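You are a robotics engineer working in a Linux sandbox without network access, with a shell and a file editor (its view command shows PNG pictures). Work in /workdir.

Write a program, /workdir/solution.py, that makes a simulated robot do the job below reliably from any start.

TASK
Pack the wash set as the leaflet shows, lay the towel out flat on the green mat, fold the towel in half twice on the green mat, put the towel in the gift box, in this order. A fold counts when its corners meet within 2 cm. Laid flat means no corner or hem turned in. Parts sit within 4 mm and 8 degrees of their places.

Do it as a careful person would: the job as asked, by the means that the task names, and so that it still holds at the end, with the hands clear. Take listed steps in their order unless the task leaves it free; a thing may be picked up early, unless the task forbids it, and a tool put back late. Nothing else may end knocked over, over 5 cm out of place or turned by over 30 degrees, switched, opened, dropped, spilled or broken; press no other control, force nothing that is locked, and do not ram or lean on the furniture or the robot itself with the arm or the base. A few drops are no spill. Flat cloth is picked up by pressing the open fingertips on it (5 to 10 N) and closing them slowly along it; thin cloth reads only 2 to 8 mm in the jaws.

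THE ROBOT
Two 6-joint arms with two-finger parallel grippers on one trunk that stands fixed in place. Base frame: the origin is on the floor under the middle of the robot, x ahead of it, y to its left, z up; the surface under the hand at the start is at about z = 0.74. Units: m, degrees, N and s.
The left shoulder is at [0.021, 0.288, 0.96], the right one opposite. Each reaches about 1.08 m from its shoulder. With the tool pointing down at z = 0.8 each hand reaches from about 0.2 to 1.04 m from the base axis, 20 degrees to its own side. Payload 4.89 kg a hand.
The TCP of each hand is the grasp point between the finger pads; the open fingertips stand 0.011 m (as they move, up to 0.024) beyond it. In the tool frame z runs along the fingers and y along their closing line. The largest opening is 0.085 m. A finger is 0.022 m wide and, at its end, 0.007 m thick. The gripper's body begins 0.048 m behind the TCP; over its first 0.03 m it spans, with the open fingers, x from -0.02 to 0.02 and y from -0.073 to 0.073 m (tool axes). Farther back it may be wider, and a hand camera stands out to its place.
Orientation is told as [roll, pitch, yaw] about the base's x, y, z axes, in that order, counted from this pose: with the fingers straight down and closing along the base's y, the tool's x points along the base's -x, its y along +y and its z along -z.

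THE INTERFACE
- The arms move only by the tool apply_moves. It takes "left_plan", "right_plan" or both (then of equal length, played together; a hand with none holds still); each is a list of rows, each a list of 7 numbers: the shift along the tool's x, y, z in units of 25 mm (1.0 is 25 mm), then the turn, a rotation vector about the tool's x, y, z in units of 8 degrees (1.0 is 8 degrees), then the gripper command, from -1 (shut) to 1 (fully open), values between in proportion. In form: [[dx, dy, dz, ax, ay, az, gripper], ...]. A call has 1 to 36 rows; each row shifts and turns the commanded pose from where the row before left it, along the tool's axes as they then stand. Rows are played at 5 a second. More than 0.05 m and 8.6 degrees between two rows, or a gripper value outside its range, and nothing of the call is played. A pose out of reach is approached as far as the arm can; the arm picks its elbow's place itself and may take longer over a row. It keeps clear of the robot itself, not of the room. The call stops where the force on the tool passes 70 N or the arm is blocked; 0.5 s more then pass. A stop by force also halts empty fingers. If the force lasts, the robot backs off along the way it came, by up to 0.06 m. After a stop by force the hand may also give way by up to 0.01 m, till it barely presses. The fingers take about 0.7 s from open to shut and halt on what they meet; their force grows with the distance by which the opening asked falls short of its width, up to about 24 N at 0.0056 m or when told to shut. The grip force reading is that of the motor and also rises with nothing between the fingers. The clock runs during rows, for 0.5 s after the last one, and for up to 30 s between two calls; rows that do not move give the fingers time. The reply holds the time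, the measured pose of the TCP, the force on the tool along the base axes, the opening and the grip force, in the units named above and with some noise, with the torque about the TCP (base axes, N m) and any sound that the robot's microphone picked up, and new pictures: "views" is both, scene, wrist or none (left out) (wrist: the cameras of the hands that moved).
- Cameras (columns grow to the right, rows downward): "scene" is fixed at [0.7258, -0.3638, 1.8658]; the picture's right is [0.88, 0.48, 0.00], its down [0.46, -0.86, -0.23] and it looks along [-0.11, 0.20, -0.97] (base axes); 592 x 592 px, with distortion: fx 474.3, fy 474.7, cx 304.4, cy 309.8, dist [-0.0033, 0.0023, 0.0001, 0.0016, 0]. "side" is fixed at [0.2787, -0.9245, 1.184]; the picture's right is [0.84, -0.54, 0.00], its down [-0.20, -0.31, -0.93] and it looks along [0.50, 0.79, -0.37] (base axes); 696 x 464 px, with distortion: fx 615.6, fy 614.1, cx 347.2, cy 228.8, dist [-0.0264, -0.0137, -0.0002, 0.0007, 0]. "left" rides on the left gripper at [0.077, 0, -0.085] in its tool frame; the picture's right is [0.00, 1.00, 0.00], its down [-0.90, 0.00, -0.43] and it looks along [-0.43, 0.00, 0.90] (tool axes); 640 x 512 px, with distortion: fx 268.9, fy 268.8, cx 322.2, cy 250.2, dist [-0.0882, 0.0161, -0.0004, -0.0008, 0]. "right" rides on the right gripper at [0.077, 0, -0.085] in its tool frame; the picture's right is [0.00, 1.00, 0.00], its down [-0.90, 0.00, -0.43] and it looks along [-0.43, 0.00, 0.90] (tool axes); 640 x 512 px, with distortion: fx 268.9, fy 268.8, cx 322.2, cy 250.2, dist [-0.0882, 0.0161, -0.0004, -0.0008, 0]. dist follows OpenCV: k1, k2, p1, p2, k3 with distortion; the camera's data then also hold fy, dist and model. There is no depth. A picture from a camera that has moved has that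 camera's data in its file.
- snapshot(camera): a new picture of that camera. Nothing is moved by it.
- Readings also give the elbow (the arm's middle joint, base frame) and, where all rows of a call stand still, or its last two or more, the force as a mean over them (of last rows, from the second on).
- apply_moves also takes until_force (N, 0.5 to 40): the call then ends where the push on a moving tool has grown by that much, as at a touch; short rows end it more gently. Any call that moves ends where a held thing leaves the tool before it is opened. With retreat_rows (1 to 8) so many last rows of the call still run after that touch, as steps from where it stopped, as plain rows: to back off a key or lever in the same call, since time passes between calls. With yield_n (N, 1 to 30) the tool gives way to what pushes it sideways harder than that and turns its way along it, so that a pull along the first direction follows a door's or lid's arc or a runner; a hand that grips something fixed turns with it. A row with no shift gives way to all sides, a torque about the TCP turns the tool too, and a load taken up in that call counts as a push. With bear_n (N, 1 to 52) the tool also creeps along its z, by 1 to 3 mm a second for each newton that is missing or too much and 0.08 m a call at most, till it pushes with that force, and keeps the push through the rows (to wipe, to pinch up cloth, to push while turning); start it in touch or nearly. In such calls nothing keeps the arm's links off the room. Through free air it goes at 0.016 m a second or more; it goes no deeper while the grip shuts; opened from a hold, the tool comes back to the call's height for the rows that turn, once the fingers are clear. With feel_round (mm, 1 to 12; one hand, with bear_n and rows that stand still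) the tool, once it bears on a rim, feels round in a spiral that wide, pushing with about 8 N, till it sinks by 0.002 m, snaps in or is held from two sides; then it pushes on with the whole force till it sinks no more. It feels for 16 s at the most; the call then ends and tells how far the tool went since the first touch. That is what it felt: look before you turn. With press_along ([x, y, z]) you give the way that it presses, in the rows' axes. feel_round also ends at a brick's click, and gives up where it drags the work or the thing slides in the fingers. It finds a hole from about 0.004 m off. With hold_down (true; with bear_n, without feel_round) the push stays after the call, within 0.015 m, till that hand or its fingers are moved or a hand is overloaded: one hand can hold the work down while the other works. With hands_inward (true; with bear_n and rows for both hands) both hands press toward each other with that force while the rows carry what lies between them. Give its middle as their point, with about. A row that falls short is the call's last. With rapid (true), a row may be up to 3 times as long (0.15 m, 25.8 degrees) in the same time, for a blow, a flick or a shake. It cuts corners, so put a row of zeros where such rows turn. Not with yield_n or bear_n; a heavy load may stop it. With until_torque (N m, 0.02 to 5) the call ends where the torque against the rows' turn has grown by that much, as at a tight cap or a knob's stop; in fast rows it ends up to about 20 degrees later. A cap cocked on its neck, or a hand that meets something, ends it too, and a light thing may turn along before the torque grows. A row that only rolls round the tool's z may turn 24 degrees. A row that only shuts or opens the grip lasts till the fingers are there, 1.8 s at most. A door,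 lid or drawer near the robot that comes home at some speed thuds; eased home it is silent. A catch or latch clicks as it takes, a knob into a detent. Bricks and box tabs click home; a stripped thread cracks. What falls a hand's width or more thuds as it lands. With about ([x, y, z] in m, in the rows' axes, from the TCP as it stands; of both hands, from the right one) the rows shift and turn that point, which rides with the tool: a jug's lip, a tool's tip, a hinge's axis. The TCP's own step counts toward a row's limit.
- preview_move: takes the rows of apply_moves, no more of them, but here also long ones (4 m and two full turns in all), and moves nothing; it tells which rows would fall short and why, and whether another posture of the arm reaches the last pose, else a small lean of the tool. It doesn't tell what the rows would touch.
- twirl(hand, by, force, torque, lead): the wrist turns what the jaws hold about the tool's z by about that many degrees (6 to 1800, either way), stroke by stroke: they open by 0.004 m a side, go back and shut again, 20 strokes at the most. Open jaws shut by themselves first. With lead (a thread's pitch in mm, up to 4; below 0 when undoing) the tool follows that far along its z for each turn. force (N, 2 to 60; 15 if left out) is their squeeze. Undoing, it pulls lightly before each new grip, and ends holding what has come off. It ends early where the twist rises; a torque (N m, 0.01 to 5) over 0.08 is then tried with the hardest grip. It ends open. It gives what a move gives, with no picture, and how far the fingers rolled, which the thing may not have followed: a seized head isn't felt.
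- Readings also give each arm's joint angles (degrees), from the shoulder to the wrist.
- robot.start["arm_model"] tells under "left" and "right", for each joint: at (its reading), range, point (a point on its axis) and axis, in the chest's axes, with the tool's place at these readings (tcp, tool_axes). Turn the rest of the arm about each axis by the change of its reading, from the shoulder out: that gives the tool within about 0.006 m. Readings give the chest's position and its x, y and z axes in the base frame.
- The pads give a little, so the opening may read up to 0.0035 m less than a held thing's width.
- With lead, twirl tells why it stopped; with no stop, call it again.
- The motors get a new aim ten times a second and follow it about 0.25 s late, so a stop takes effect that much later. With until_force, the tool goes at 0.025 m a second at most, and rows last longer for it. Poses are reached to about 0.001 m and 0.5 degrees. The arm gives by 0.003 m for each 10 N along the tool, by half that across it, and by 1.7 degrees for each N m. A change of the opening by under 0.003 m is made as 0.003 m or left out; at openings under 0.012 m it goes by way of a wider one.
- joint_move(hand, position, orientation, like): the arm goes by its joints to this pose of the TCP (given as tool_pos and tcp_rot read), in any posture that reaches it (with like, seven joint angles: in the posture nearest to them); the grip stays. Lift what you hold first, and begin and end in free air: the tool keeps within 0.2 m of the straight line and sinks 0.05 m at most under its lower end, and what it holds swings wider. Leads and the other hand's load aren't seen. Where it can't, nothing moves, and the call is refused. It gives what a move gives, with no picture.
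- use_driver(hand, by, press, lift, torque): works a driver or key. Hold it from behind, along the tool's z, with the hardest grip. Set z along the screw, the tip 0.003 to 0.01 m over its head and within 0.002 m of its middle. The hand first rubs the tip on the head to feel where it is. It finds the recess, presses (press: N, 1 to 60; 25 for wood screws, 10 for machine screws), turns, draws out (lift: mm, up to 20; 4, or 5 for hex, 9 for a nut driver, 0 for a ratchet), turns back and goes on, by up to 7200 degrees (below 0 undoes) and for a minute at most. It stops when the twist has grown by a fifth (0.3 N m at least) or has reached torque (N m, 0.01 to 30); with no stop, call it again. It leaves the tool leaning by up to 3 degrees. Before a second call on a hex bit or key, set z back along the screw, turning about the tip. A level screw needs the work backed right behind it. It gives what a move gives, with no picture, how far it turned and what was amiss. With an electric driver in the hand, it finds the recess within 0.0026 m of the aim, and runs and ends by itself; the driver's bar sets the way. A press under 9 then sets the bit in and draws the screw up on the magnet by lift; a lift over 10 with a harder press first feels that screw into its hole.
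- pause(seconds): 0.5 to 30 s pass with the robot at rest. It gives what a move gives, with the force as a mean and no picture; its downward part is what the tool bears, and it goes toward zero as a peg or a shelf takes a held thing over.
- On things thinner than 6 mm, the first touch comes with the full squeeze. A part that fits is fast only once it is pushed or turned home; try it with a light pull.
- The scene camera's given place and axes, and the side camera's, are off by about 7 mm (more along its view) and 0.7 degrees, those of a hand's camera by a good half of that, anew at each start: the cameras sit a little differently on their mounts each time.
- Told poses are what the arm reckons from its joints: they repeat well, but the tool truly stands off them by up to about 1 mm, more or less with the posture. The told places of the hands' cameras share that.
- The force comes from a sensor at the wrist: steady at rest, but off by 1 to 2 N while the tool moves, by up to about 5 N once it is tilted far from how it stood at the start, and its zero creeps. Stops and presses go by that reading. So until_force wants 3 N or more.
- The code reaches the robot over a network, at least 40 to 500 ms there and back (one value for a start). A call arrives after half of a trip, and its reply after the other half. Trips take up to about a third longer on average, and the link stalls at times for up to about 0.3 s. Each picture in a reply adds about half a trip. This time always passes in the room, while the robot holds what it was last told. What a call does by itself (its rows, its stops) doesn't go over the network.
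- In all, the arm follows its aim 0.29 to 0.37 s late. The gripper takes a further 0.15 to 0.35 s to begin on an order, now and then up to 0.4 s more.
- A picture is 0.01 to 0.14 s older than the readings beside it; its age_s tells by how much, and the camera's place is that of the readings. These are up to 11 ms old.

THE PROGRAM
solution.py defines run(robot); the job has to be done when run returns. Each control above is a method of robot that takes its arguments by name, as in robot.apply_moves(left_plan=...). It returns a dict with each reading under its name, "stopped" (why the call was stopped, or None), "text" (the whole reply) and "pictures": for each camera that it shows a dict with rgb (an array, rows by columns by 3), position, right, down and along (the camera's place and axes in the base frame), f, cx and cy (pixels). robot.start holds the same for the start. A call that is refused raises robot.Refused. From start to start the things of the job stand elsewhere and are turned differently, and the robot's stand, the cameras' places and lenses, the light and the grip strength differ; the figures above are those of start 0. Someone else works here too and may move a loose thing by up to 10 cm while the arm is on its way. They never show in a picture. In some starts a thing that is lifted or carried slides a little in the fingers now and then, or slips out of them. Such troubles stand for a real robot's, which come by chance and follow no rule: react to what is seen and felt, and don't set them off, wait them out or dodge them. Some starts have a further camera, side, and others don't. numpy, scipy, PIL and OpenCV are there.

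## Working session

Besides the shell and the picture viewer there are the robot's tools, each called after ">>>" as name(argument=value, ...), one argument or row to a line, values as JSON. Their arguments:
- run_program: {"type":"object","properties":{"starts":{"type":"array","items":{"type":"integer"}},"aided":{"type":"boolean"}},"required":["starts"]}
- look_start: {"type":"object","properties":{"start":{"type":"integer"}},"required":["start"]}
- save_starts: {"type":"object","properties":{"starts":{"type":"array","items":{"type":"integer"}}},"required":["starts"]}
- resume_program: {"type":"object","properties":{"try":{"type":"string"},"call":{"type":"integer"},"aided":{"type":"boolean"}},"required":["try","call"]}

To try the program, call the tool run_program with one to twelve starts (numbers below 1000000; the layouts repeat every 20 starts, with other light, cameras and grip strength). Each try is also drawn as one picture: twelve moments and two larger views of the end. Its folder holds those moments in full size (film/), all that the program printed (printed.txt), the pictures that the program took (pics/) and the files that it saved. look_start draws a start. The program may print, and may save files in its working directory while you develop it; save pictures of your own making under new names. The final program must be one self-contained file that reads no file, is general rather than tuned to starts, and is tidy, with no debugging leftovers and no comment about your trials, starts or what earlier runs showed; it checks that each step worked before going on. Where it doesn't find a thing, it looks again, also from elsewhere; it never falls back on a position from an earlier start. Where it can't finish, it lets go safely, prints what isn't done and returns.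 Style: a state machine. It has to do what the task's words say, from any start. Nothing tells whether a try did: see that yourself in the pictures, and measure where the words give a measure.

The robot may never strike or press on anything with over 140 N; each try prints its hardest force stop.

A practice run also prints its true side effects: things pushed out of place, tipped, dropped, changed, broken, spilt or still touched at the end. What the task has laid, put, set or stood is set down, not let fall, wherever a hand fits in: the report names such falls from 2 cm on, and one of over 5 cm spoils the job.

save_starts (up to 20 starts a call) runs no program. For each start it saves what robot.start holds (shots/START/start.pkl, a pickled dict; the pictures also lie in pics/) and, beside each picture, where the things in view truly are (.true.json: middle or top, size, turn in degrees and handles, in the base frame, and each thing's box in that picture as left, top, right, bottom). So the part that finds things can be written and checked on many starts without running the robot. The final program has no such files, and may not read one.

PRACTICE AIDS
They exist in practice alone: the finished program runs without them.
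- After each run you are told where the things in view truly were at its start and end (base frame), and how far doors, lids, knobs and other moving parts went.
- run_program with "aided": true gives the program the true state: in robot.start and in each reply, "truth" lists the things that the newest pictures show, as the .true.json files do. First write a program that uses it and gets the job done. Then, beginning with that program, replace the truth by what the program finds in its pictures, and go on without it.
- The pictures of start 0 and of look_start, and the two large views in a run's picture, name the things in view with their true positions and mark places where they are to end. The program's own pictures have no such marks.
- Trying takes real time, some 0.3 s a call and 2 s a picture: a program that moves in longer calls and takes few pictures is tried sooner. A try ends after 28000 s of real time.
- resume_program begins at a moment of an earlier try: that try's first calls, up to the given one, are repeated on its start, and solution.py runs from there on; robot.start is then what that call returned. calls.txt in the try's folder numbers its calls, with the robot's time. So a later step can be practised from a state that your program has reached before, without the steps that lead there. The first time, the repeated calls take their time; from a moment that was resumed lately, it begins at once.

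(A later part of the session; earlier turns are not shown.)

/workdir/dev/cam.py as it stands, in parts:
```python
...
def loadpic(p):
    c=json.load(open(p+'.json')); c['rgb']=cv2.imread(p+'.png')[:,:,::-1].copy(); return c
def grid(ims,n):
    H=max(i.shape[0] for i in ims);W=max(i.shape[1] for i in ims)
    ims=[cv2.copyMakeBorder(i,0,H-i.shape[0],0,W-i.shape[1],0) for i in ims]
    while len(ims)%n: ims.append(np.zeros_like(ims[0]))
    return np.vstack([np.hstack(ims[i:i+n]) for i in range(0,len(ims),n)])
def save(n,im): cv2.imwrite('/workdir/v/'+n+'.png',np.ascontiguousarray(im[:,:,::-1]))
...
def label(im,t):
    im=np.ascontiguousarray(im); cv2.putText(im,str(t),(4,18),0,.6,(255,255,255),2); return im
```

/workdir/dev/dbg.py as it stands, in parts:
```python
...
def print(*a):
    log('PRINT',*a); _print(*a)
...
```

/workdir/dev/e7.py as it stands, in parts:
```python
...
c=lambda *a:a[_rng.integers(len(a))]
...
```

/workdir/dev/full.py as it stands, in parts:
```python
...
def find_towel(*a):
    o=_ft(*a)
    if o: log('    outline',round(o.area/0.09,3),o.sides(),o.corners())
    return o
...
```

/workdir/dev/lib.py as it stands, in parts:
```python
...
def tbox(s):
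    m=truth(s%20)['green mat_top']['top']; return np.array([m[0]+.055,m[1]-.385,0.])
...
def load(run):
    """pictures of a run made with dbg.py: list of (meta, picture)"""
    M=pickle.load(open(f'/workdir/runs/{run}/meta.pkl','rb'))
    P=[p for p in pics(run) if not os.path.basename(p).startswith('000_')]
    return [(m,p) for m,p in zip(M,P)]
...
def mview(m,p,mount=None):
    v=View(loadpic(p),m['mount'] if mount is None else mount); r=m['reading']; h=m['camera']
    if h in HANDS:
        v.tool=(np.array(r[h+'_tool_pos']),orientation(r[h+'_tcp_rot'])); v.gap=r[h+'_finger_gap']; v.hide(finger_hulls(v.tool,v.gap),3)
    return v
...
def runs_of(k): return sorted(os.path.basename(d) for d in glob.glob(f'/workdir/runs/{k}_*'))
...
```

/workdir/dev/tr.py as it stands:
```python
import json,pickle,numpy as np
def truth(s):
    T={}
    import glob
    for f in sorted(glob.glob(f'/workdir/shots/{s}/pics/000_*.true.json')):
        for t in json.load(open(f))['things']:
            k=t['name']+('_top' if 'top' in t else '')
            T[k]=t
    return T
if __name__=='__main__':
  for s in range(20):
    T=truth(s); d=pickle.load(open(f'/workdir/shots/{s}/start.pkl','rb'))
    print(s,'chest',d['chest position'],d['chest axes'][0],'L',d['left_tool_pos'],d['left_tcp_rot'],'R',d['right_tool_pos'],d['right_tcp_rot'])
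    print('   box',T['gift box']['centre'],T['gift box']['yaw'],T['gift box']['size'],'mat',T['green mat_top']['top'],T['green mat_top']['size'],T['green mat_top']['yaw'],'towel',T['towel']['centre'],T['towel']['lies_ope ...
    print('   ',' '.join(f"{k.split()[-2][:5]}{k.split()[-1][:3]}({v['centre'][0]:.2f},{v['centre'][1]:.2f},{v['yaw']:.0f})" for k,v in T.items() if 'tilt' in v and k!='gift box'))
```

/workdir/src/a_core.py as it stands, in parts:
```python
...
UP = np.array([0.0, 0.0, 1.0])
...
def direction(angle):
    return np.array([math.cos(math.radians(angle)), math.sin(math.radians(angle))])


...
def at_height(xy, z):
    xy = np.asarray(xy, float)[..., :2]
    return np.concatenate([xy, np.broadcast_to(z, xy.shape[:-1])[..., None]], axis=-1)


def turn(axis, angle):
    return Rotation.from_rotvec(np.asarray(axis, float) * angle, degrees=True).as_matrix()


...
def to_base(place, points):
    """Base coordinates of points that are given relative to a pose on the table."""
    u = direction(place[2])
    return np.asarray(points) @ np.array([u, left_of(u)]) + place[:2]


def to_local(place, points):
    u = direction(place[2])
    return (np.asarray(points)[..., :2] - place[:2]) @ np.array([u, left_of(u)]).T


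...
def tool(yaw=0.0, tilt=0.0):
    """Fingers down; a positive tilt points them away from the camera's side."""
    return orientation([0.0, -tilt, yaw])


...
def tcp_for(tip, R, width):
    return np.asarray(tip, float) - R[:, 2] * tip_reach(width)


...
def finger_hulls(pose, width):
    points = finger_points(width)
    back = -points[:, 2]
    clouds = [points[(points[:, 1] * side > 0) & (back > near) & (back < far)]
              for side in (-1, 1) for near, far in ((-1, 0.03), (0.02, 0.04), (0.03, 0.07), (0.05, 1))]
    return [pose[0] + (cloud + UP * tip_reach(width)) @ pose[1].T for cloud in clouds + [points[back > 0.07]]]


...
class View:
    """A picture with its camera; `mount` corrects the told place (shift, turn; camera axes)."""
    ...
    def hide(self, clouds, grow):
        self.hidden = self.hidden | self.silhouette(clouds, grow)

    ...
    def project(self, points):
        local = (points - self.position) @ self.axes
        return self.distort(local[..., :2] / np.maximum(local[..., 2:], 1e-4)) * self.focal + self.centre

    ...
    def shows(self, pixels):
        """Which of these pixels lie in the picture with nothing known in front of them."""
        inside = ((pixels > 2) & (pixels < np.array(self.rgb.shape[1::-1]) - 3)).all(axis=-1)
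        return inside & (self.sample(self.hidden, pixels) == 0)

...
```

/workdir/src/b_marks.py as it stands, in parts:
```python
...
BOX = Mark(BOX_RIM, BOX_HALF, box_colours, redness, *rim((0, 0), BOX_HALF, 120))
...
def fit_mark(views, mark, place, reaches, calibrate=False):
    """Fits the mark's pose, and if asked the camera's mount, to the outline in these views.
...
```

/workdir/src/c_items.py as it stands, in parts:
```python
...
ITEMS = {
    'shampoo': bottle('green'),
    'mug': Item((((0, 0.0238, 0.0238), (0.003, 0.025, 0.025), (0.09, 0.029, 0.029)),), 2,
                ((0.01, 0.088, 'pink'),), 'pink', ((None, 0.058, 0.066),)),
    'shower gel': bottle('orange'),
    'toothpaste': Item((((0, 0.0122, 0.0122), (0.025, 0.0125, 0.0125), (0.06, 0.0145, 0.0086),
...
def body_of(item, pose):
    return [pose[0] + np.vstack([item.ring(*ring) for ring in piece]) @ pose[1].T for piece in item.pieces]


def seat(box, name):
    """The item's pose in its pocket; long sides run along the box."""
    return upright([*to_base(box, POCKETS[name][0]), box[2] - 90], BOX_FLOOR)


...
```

View /workdir/v/a.png

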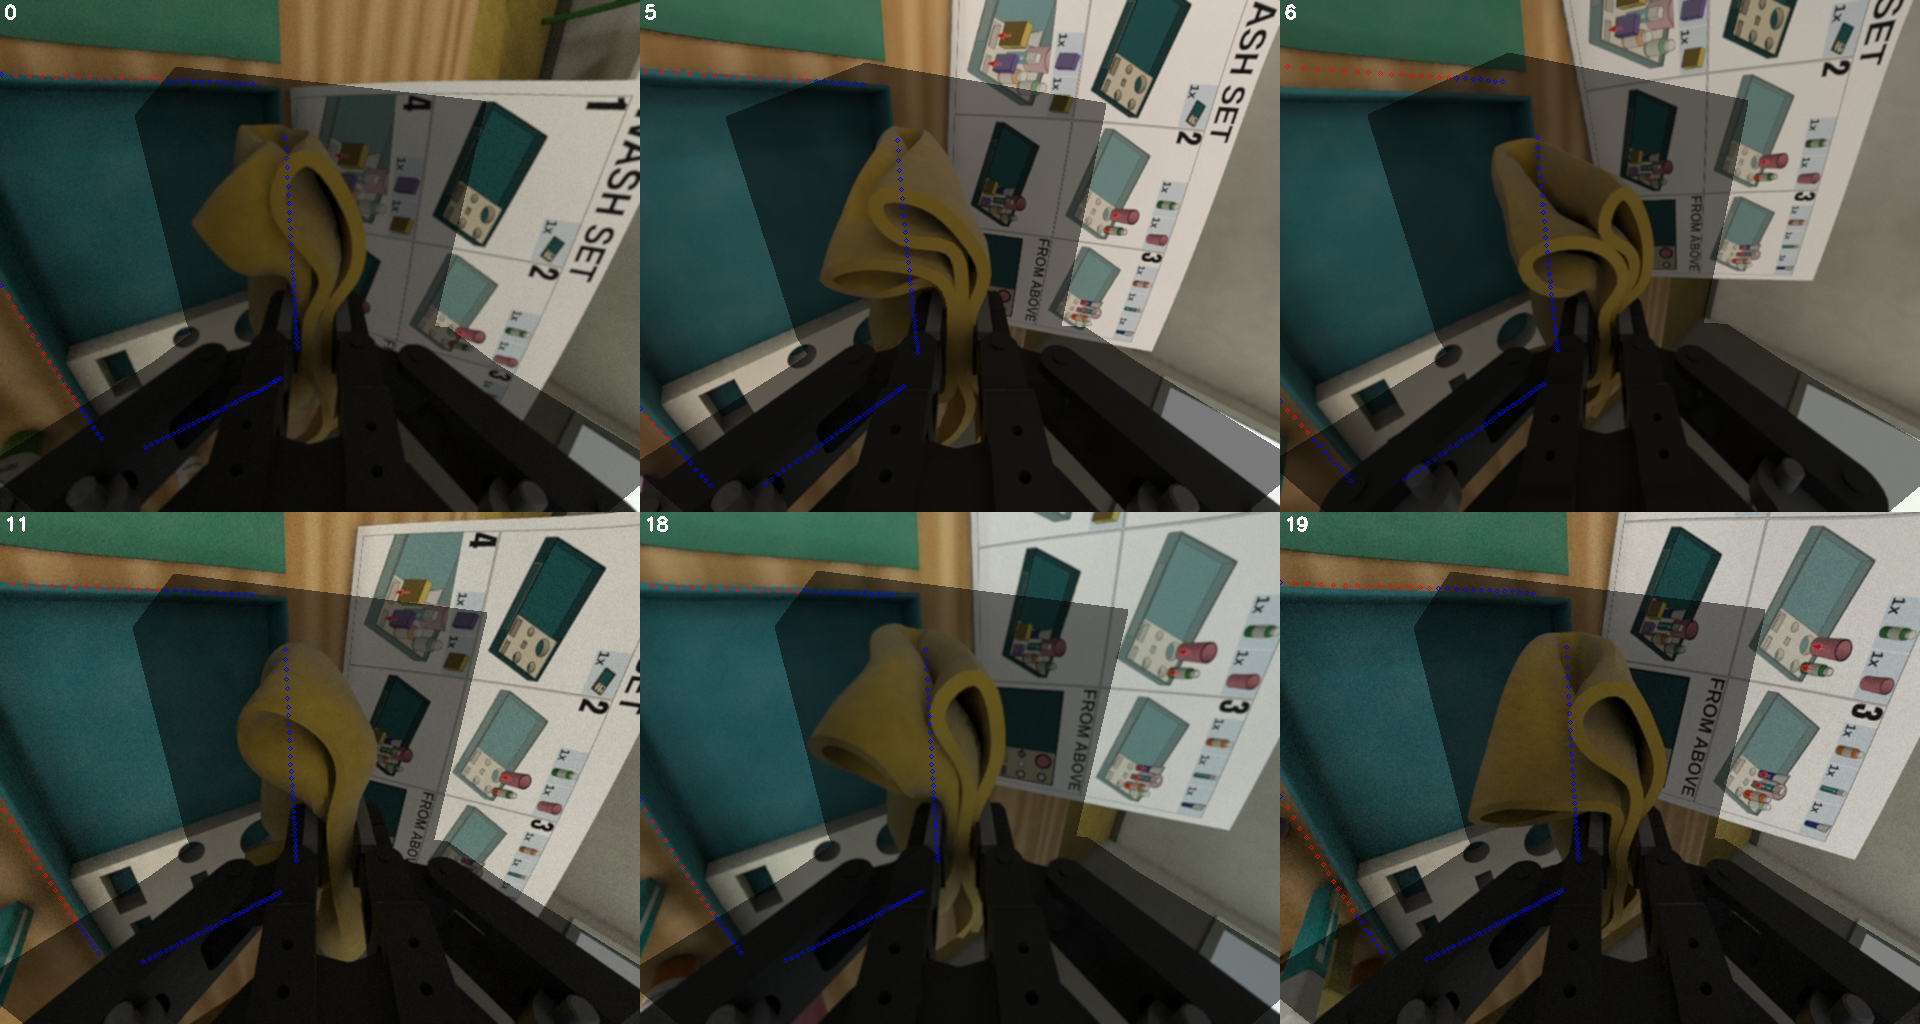

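```bash
cd /workdir/dev; cat > t30.py <<'E'
from lib import *
L=load('016_start6')
for m,p in L[::4]+L[-1:]:
    print(m['tag'],[(k,v.get('centre',v.get('top'))) for k,v in m['truth'].items() if 'box' in k or 'insert' in k])
# visibility of the rim from stations
def clampose(frame,x,y,z,tilt,w):
    R=turn(UP,frame[2])@turn((0,-1,0),tilt)@tool(-90); up=R[:,1]*np.sign(R[:,1]@at_height(direction(frame[2]),1.0))
    return tcp_for(at_height(to_base(frame,(x,y)),z)+up*w/2,R,w),R,w
pic=loadpic(L[-1][1]); box=tbox(6)
for x,y,z in ((.057,.062,.935),(0,.062,.935),(-.04,.062,.935),(0,.062,.98),(0,.12,.95),(-.04,.12,.95),(.057,.12,.95),(.057,.062,.98),(-.02,.18,.95)):
    p,R,_=clampose(box,x,y,z,45,.012); c=dict(pic); c.update(position=p+R@[.077,0,-.085],right=R@[0,1,0],down=R@[-.9028,0,-.43],along=R@[-.43,0,.9028])
    v=View(c); v.hide(finger_hulls((p,R),.012),3); v.hide([p+np.array(list(itertools.product((-0.03,0.04),(-0.08,0.08),(0.01,-0.15))))],2)
    v.hide([cl for n in ITEMS for cl in body_of(ITEMS[n],seat(box,n))],2)
    print(x,y,z,v.shows(v.project(at_height(to_base(box,BOX.points),BOX.height))[None])[0].reshape(4,-1).sum(1))
E
python3 t30.py; grep -h "^ *outline" -B1 ../runs/015_*/log.txt | grep -A1 "Tdrag" | grep outline | head -3
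cat > t31.py <<'E'
from lib import *
for r in runs_of('015')+runs_of('016'):
    s=int(r.split('start')[1]); mat=np.array([*truth(s%20)['green mat_top']['top'][:2],0]); o=[]
    for m,p in load(r):
        if m['tag'] in('Tdrag','Tspread') and m['camera']=='left' and m['reading']['left_tool_pos'][2]>1.0:
            t=find_towel(mview(m,p),mat,.745,tbox(s))
            if t: l=to_local(mat,t.points); o.append('%s %.3f %.3f'%(m['tag'][1],l[:,0].min(),l[:,1].min()))
    print(r,o)
E
python3 t31.py
```

```text
Tfind_mat [('gift box_top', [0.925, -0.118, 0.744])]
Tfind_mat [('gift box_top', [0.925, -0.118, 0.744]), ('gift box', [0.925, -0.18, 0.76])]
Tspread [('gift box_top', [0.925, -0.118, 0.744]), ('gift box', [0.925, -0.18, 0.76])]
Tfold_first [('gift box_top', [0.925, -0.118, 0.744]), ('gift box', [0.925, -0.18, 0.76])]
Tslid [('gift box_top', [0.925, -0.118, 0.744]), ('gift box', [0.925, -0.18, 0.76])]
Tgrip:hang [('gift box_top', [0.925, -0.118, 0.744]), ('gift box', [0.925, -0.18, 0.76])]
Tgrip:under [('gift box_top', [0.925, -0.118, 0.744]), ('gift box', [0.925, -0.18, 0.76])]
Tgrip:laid [('gift box_top', [0.925, -0.118, 0.744]), ('gift box', [0.925, -0.18, 0.76])]
Tgrip:shut [('gift box_top', [0.925, -0.118, 0.744]), ('gift box', [0.925, -0.18, 0.76])]
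Ttrial V-90 over0.042 th40 rz0.777 box [('gift box_top', [0.925, -0.118, 0.744]), ('gift box', [0.925, -0.18, 0.76])]
Ttrial V-90 over0.042 th40 rz0.777 box [('gift box_top', [0.925, -0.118, 0.744]), ('gift box', [0.925, -0.18, 0.76])]
0.057 0.062 0.935 [ 0 20  2  0]
0 0.062 0.935 [ 0 30 18  0]
-0.04 0.062 0.935 [ 0 30 22  0]
0 0.062 0.98 [ 0 30 23  0]
0 0.12 0.95 [ 0  8 17  0]
-0.04 0.12 0.95 [ 0  1 16  0]
0.057 0.12 0.95 [ 0 12  4  0]
0.057 0.062 0.98 [ 0 21  7  0]
-0.02 0.18 0.95 [ 0  5 10  0]
    outline 0.634 [0.1735, 0.2278, 0.2343, 0.2981] [[0.7442, 0.0346], [0.8342, 0.183], [0.8289, 0.4107], [0.6196, 0.3054]]
    outline 0.682 [0.1735, 0.2377, 0.2493, 0.2959] [[0.6149, -0.1012], [0.735, 0.024], [0.7741, 0.2585], [0.5362, 0.1841]]
    outline 0.381 [0.1705, 0.1429, 0.1561, 0.2304] [[0.7776, 0.1604], [0.9332, 0.2301], [0.9127, 0.3715], [0.7577, 0.39]]
015_start1 ['d -0.109 -0.071', 's -0.107 -0.151', 's -0.156 -0.172']
015_start12 ['d -0.154 -0.157', 's -0.165 -0.162']
015_start14 ['d -0.074 0.154', 'd -0.074 0.153', 'd -0.122 -0.166', 's -0.161 -0.156']
015_start15 ['d -0.161 -0.110', 's -0.160 -0.146']
015_start17 ['d -0.154 -0.152', 's -0.162 -0.157']
015_start2 []
015_start22 ['d -0.130 0.153', 'd -0.130 0.152', 'd -0.154 -0.161', 's -0.169 -0.153']
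015_start3 ['d -0.177 -0.150', 's -0.162 -0.195', 's -0.174 -0.170']
015_start58 ['d -0.135 -0.158', 's -0.174 -0.165']
015_start6 ['d -0.175 -0.155', 's -0.172 -0.166']
015_start8 ['d -0.083 0.076', 'd -0.085 0.075', 'd -0.132 -0.158', 's -0.159 -0.156']
015_start9 ['d -0.148 -0.099', 's -0.164 -0.149']
016_start0 ['d -0.149 -0.157', 's -0.149 -0.156', 's -0.164 -0.163']
016_start10 ['d -0.130 -0.155', 's -0.165 -0.154']
016_start11 ['d -0.148 -0.160', 's -0.164 -0.158']
016_start13 ['d -0.163 -0.159', 's -0.160 -0.159']
016_start16 ['d -0.114 -0.084', 's -0.162 -0.153']
016_start18 ['d -0.138 -0.154', 's -0.172 -0.160']
016_start19 ['d -0.128 -0.155', 's -0.169 -0.158']
016_start3 ['d -0.190 0.040', 'd -0.163 -0.165', 's -0.162 -0.157']
016_start4 ['d -0.128 0.100', 'd -0.128 0.099', 'd -0.145 -0.161', 's -0.145 -0.161', 's -0.166 -0.154']
016_start5 ['d -0.146 0.186', 'd -0.146 0.186', 'd -0.145 0.181', 'd -0.145 0.180', 'd -0.145 0.191', 'd -0.145 0.190', 'd -0.104 -0.182', 's -0.172 -0.173']
016_start6 ['d -0.177 -0.152', 's -0.172 -0.158']
016_start7 ['d -0.156 -0.156', 's -0.169 -0.157']
```

```bash
cd /workdir/dev; grep -B3 -A4 "right Tgrip:hang" ../runs/016_start6/log.txt | tail -8 | cut -c1-200; python3 - <<'E'
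from lib import *
L=load('016_start6'); m,p=[x for x in L if x[0]['tag']=='Tgrip:hang' and x[0]['camera']=='right'][-1]
print(p,json.load(open(p[:-4]+'.json')),m['reading'])
E
grep -n "STATE drag" -A12 ../runs/016_start5/log.txt | grep -v "towel\|outline\|look " | head -40 | cut -c1-220
```

```text
  [trial] t=278.8/617 r p=[0.7303, 0.1454, 0.9368] r=[44.4, 0.0, -89.9] F=[1.0, -1.1, -0.3] gap=0.0096 gf=36.1 
  [trial] t=282.7/630 r p=[0.9564, -0.1187, 0.9432] r=[44.9, 0.0, -89.8] F=[0.7, -1.1, -0.2] gap=0.0096 gf=35.8 
   towel [[0.938, -0.18, 0.929], [0.926, -0.162, 0.911], [0.918, -0.154, 0.901], [0.955, -0.187, 0.936]] 0.14
  look 34 right Tgrip:hang
   towel [[0.938, -0.18, 0.929], [0.926, -0.162, 0.912], [0.918, -0.152, 0.9], [0.954, -0.187, 0.936]] 0.14
  look 35 scene Tgrip:hang
  [trial] t=287.6/655 r p=[0.8632, -0.1172, 0.7996] r=[44.9, 0.1, -90.4] F=[2.5, -1.1, 3.0] gap=0.0096 gf=35.9 
   towel [[0.848, -0.183, 0.786], [0.838, -0.173, 0.774], [0.84, -0.176, 0.763], [0.86, -0.185, 0.788]] 0.23
24:STATE drag None
25-  [pinch] t=18.0/25 l p=[0.7413, 0.3019, 0.8362] r=[3.9, 0.1, -6.2] F=[-0.2, -0.5, 0.1] gap=0.0455 gf=0.1 
28-    agrees True
29-  [pinch] t=19.7/29 l p=[0.7414, 0.3024, 0.7715] r=[3.9, 0.2, -6.2] F=[0.1, 0.3, 0.2] gap=0.0452 gf=0.0 
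30-  [pinch] t=24.4/44 l p=[0.7416, 0.3027, 0.768] r=[3.8, -0.1, -6.2] F=[-0.6, -0.2, 5.9] gap=0.0 gf=26.5 
31-  [let_go] t=26.8/50 l p=[0.7414, 0.3023, 0.8352] r=[3.9, -0.2, -6.2] F=[-0.5, 0.6, -0.1] gap=0.0455 gf=0.2 
32-    PINCH False [0.0455]
--
43:STATE drag None
44-  [pinch] t=34.2/60 l p=[0.7382, 0.3118, 0.836] r=[4.0, 0.3, -3.9] F=[0.8, 0.5, 0.2] gap=0.0449 gf=0.0 
47-    agrees True
48-  [pinch] t=35.9/63 l p=[0.7389, 0.3116, 0.7715] r=[3.9, 0.3, -3.9] F=[0.5, 0.6, 0.2] gap=0.0449 gf=0.1 
49-  [pinch] t=50.1/97 l p=[0.7395, 0.3121, 0.7673] r=[4.0, -0.1, -4.1] F=[1.1, 0.6, 6.8] gap=0.004 gf=4.0 
50-    PINCH True [0.004]
51-  [drag] t=51.3/101 l p=[0.7673, 0.2566, 0.7854] r=[-0.1, 0.5, -3.6] F=[0.3, 0.0, 0.6] gap=0.0 gf=25.8 stopped in row 3 (left hand): the held thing left the tool; the commanded pose is now the measured one
52-  [let_go] t=53.7/102 l p=[0.767, 0.2562, 0.8548] r=[-0.2, 0.4, -3.6] F=[0.0, 0.7, 0.0] gap=0.0452 gf=0.0 
--
63:STATE drag None
64-  [pinch] t=60.0/110 l p=[0.7354, 0.3061, 0.836] r=[4.0, 0.1, -11.1] F=[0.5, 0.1, 0.2] gap=0.0452 gf=0.0 
67-    agrees True
68-  [pinch] t=61.6/113 l p=[0.7353, 0.3058, 0.7713] r=[4.0, 0.1, -11.1] F=[-0.3, 0.4, 0.5] gap=0.0449 gf=0.1 
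69-  [pinch] t=72.0/133 l p=[0.7362, 0.3064, 0.7672] r=[3.8, -0.1, -11.1] F=[0.2, -1.1, 6.6] gap=0.004 gf=3.0 
70-    PINCH True [0.004]
71-  [drag] t=73.4/136 l p=[0.7675, 0.2469, 0.7853] r=[-0.1, 0.2, -8.6] F=[0.3, -0.4, 0.0] gap=0.0 gf=25.9 stopped in row 4 (left hand): the held thing left the tool; the commanded pose is now the measured one
72-  [let_go] t=75.7/137 l p=[0.7671, 0.2471, 0.8546] r=[-0.2, 0.2, -8.6] F=[0.0, 0.5, 0.1] gap=0.0452 gf=0.0 
--
83:STATE drag None
84-  [pinch] t=83.2/147 l p=[0.7607, 0.3261, 0.8354] r=[3.9, -0.3, 53.6] F=[0.7, -0.2, 0.5] gap=0.0449 gf=0.3 
87-    agrees True
88-  [pinch] t=85.8/153 l p=[0.761, 0.326, 0.771] r=[3.8, -0.2, 53.5] F=[-0.5, 0.2, 0.6] gap=0.0449 gf=0.1 
89-  [pinch] t=90.8/164 l p=[0.7614, 0.3266, 0.7679] r=[3.3, 0.1, 53.5] F=[0.0, -0.7, 7.6] gap=0.0096 gf=26.0 
90-    PINCH True [0.0096]
91-  [drag] t=94.8/175 l p=[0.7724, -0.0238, 0.771] r=[0.2, 0.2, -34.7] F=[1.0, 1.1, 4.8] gap=0.0069 gf=17.6 
92-  [let_go] t=97.1/179 l p=[0.7719, -0.0238, 0.8382] r=[0.2, 0.2, -34.7] F=[0.2, -0.1, -0.2] gap=0.0449 gf=0.0 Traceback (most recent call last):
  File "<stdin>", line 3, in <module>
FileNotFoundError: [Errno 2] No such file or directory: '/workdir/runs/016_start6/pics/135_r.json'
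```

```bash
cd /workdir/dev; python3 - <<'E'
from lib import *
L=load('016_start6'); m,p=[x for x in L if x[0]['tag']=='Tgrip:hang' and x[0]['camera']=='right'][-1]
print(p,{k:v for k,v in loadpic(p).items() if k!='rgb'},m['reading']['right_tool_pos'],m['reading']['t'])
R=[]
for s in (5,):
  for m,p in load(f'016_start{s}'):
    if m['tag'] in('Tfind_mat','Tdrag') and m['reading']['left_tool_pos'][2]<.9:
        v=mview(m,p); im=v.rgb.copy()
        for c in m['truth']['towel']['own_corners']: cv2.circle(im,tuple(v.project(np.array(c)).astype(int).tolist()),4,(255,0,0))
        R.append(label(im,str(np.round(m['truth']['towel']['own_corners'],3)[:,2])))
save('a',grid(R[:4],2))
E
grep -n "STATE drag" -A12 ../runs/016_start5/log.txt | grep  "towel" | head -4 | cut -c1-220; grep -B1 -A3 "t: 50.1\|t: 24.4" ../runs/016_start5/texts.txt | cut -c1-300
```

```text
/workdir/runs/016_start6/pics/135_right {'position': [0.8957, -0.0427, 1.0015], 'right': [0.7077, 0.001, 0.7066], 'down': [-0.3021, -0.9036, 0.3038], 'along': [0.6388, -0.4284, -0.6392], 'f': 268.9, 'cx': 322.2, 'cy': 250.2, 'fy': 268.8, 'dist': [-0.0882, 0.0161, -0.0004, -0.0008, 0], 'model': 'radial', 'age_s': 0.037} [0.9564, -0.1187, 0.9432] 282.7
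26-   towel [[0.785, 0.491, 0.744], [0.837, 0.38, 0.742], [0.737, 0.278, 0.745], [0.708, 0.461, 0.744]] 0.36
33-STATE judge_towel None
34-  [look_at_towel] t=29.7/52 l p=[0.8113, 0.1562, 1.0504] r=[0.1, 0.0, -0.1] F=[0.0, 0.1, 0.3] gap=0.0851 gf=0.1 r p=[0.5826, -0.254, 0.9991] r=[0.0, 0.1, 45.0] F=[0.2, -0.1, -0.1] gap=0.0851 gf=0.1 
35-   towel [[0.785, 0.491, 0.744], [0.837, 0.38, 0.742], [0.736, 0.289, 0.745], [0.708, 0.462, 0.745]] 0.35
=====
t: 24.4
left_tool_pos: [0.7416, 0.3027, 0.768]
left_tcp_rot: [3.8, -0.1, -6.2]
left_force: [-0.6, -0.2, 5.9]
--
=====
t: 50.1
left_tool_pos: [0.7395, 0.3121, 0.7673]
left_tcp_rot: [4.0, -0.1, -4.1]
left_force: [1.1, 0.6, 6.8]
```

View /workdir/v/a.png

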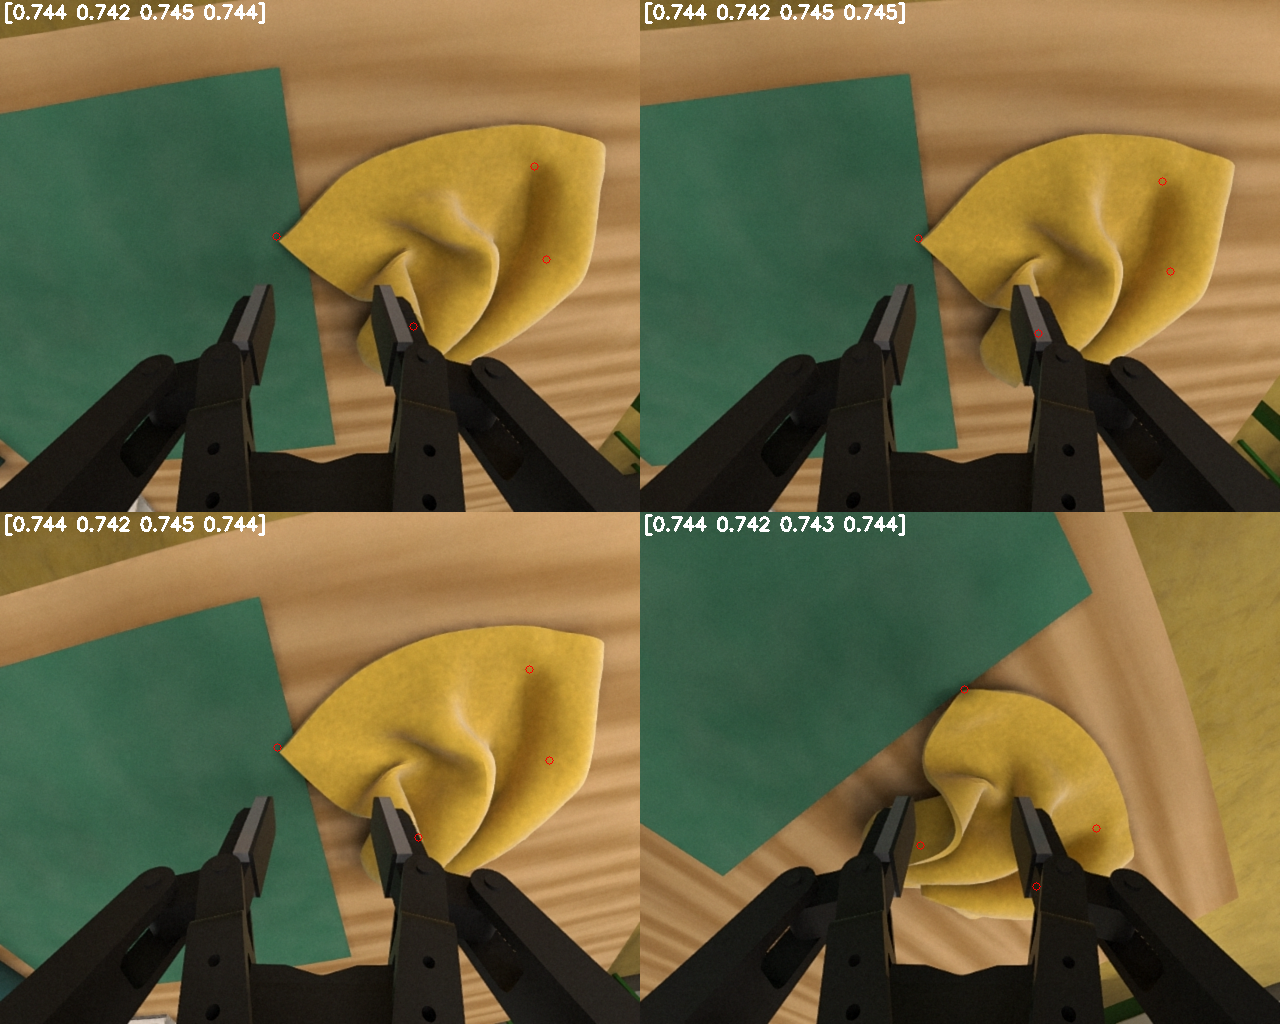

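```bash
cd /workdir/dev; python3 - <<'E'
from lib import *
mount=[m for m,p in load('015_start6') if m['camera']=='right'][-1]['mount']; print(mount)
L=load('016_start6'); m,p=[x for x in L if x[0]['tag']=='Tgrip:hang' and x[0]['camera']=='right'][-1]
v=mview(m,p,mount); v.hide([v.tool[0]+np.array(list(itertools.product((-0.03,0.04),(-0.08,0.08),(0.01,-0.15))))],2)
print(fit_mark([v],BOX,tbox(6),np.array([0.005, 0.003, 0.002, 0.0015])*2.5)[::2])
E
```

```text
[-0.00164015 -0.0035536  -0.01092205 -0.00361694  0.01313631  0.00331446]
(array([ 0.92416725, -0.18163936,  0.10752197]), np.float64(0.7837837837837838))
```

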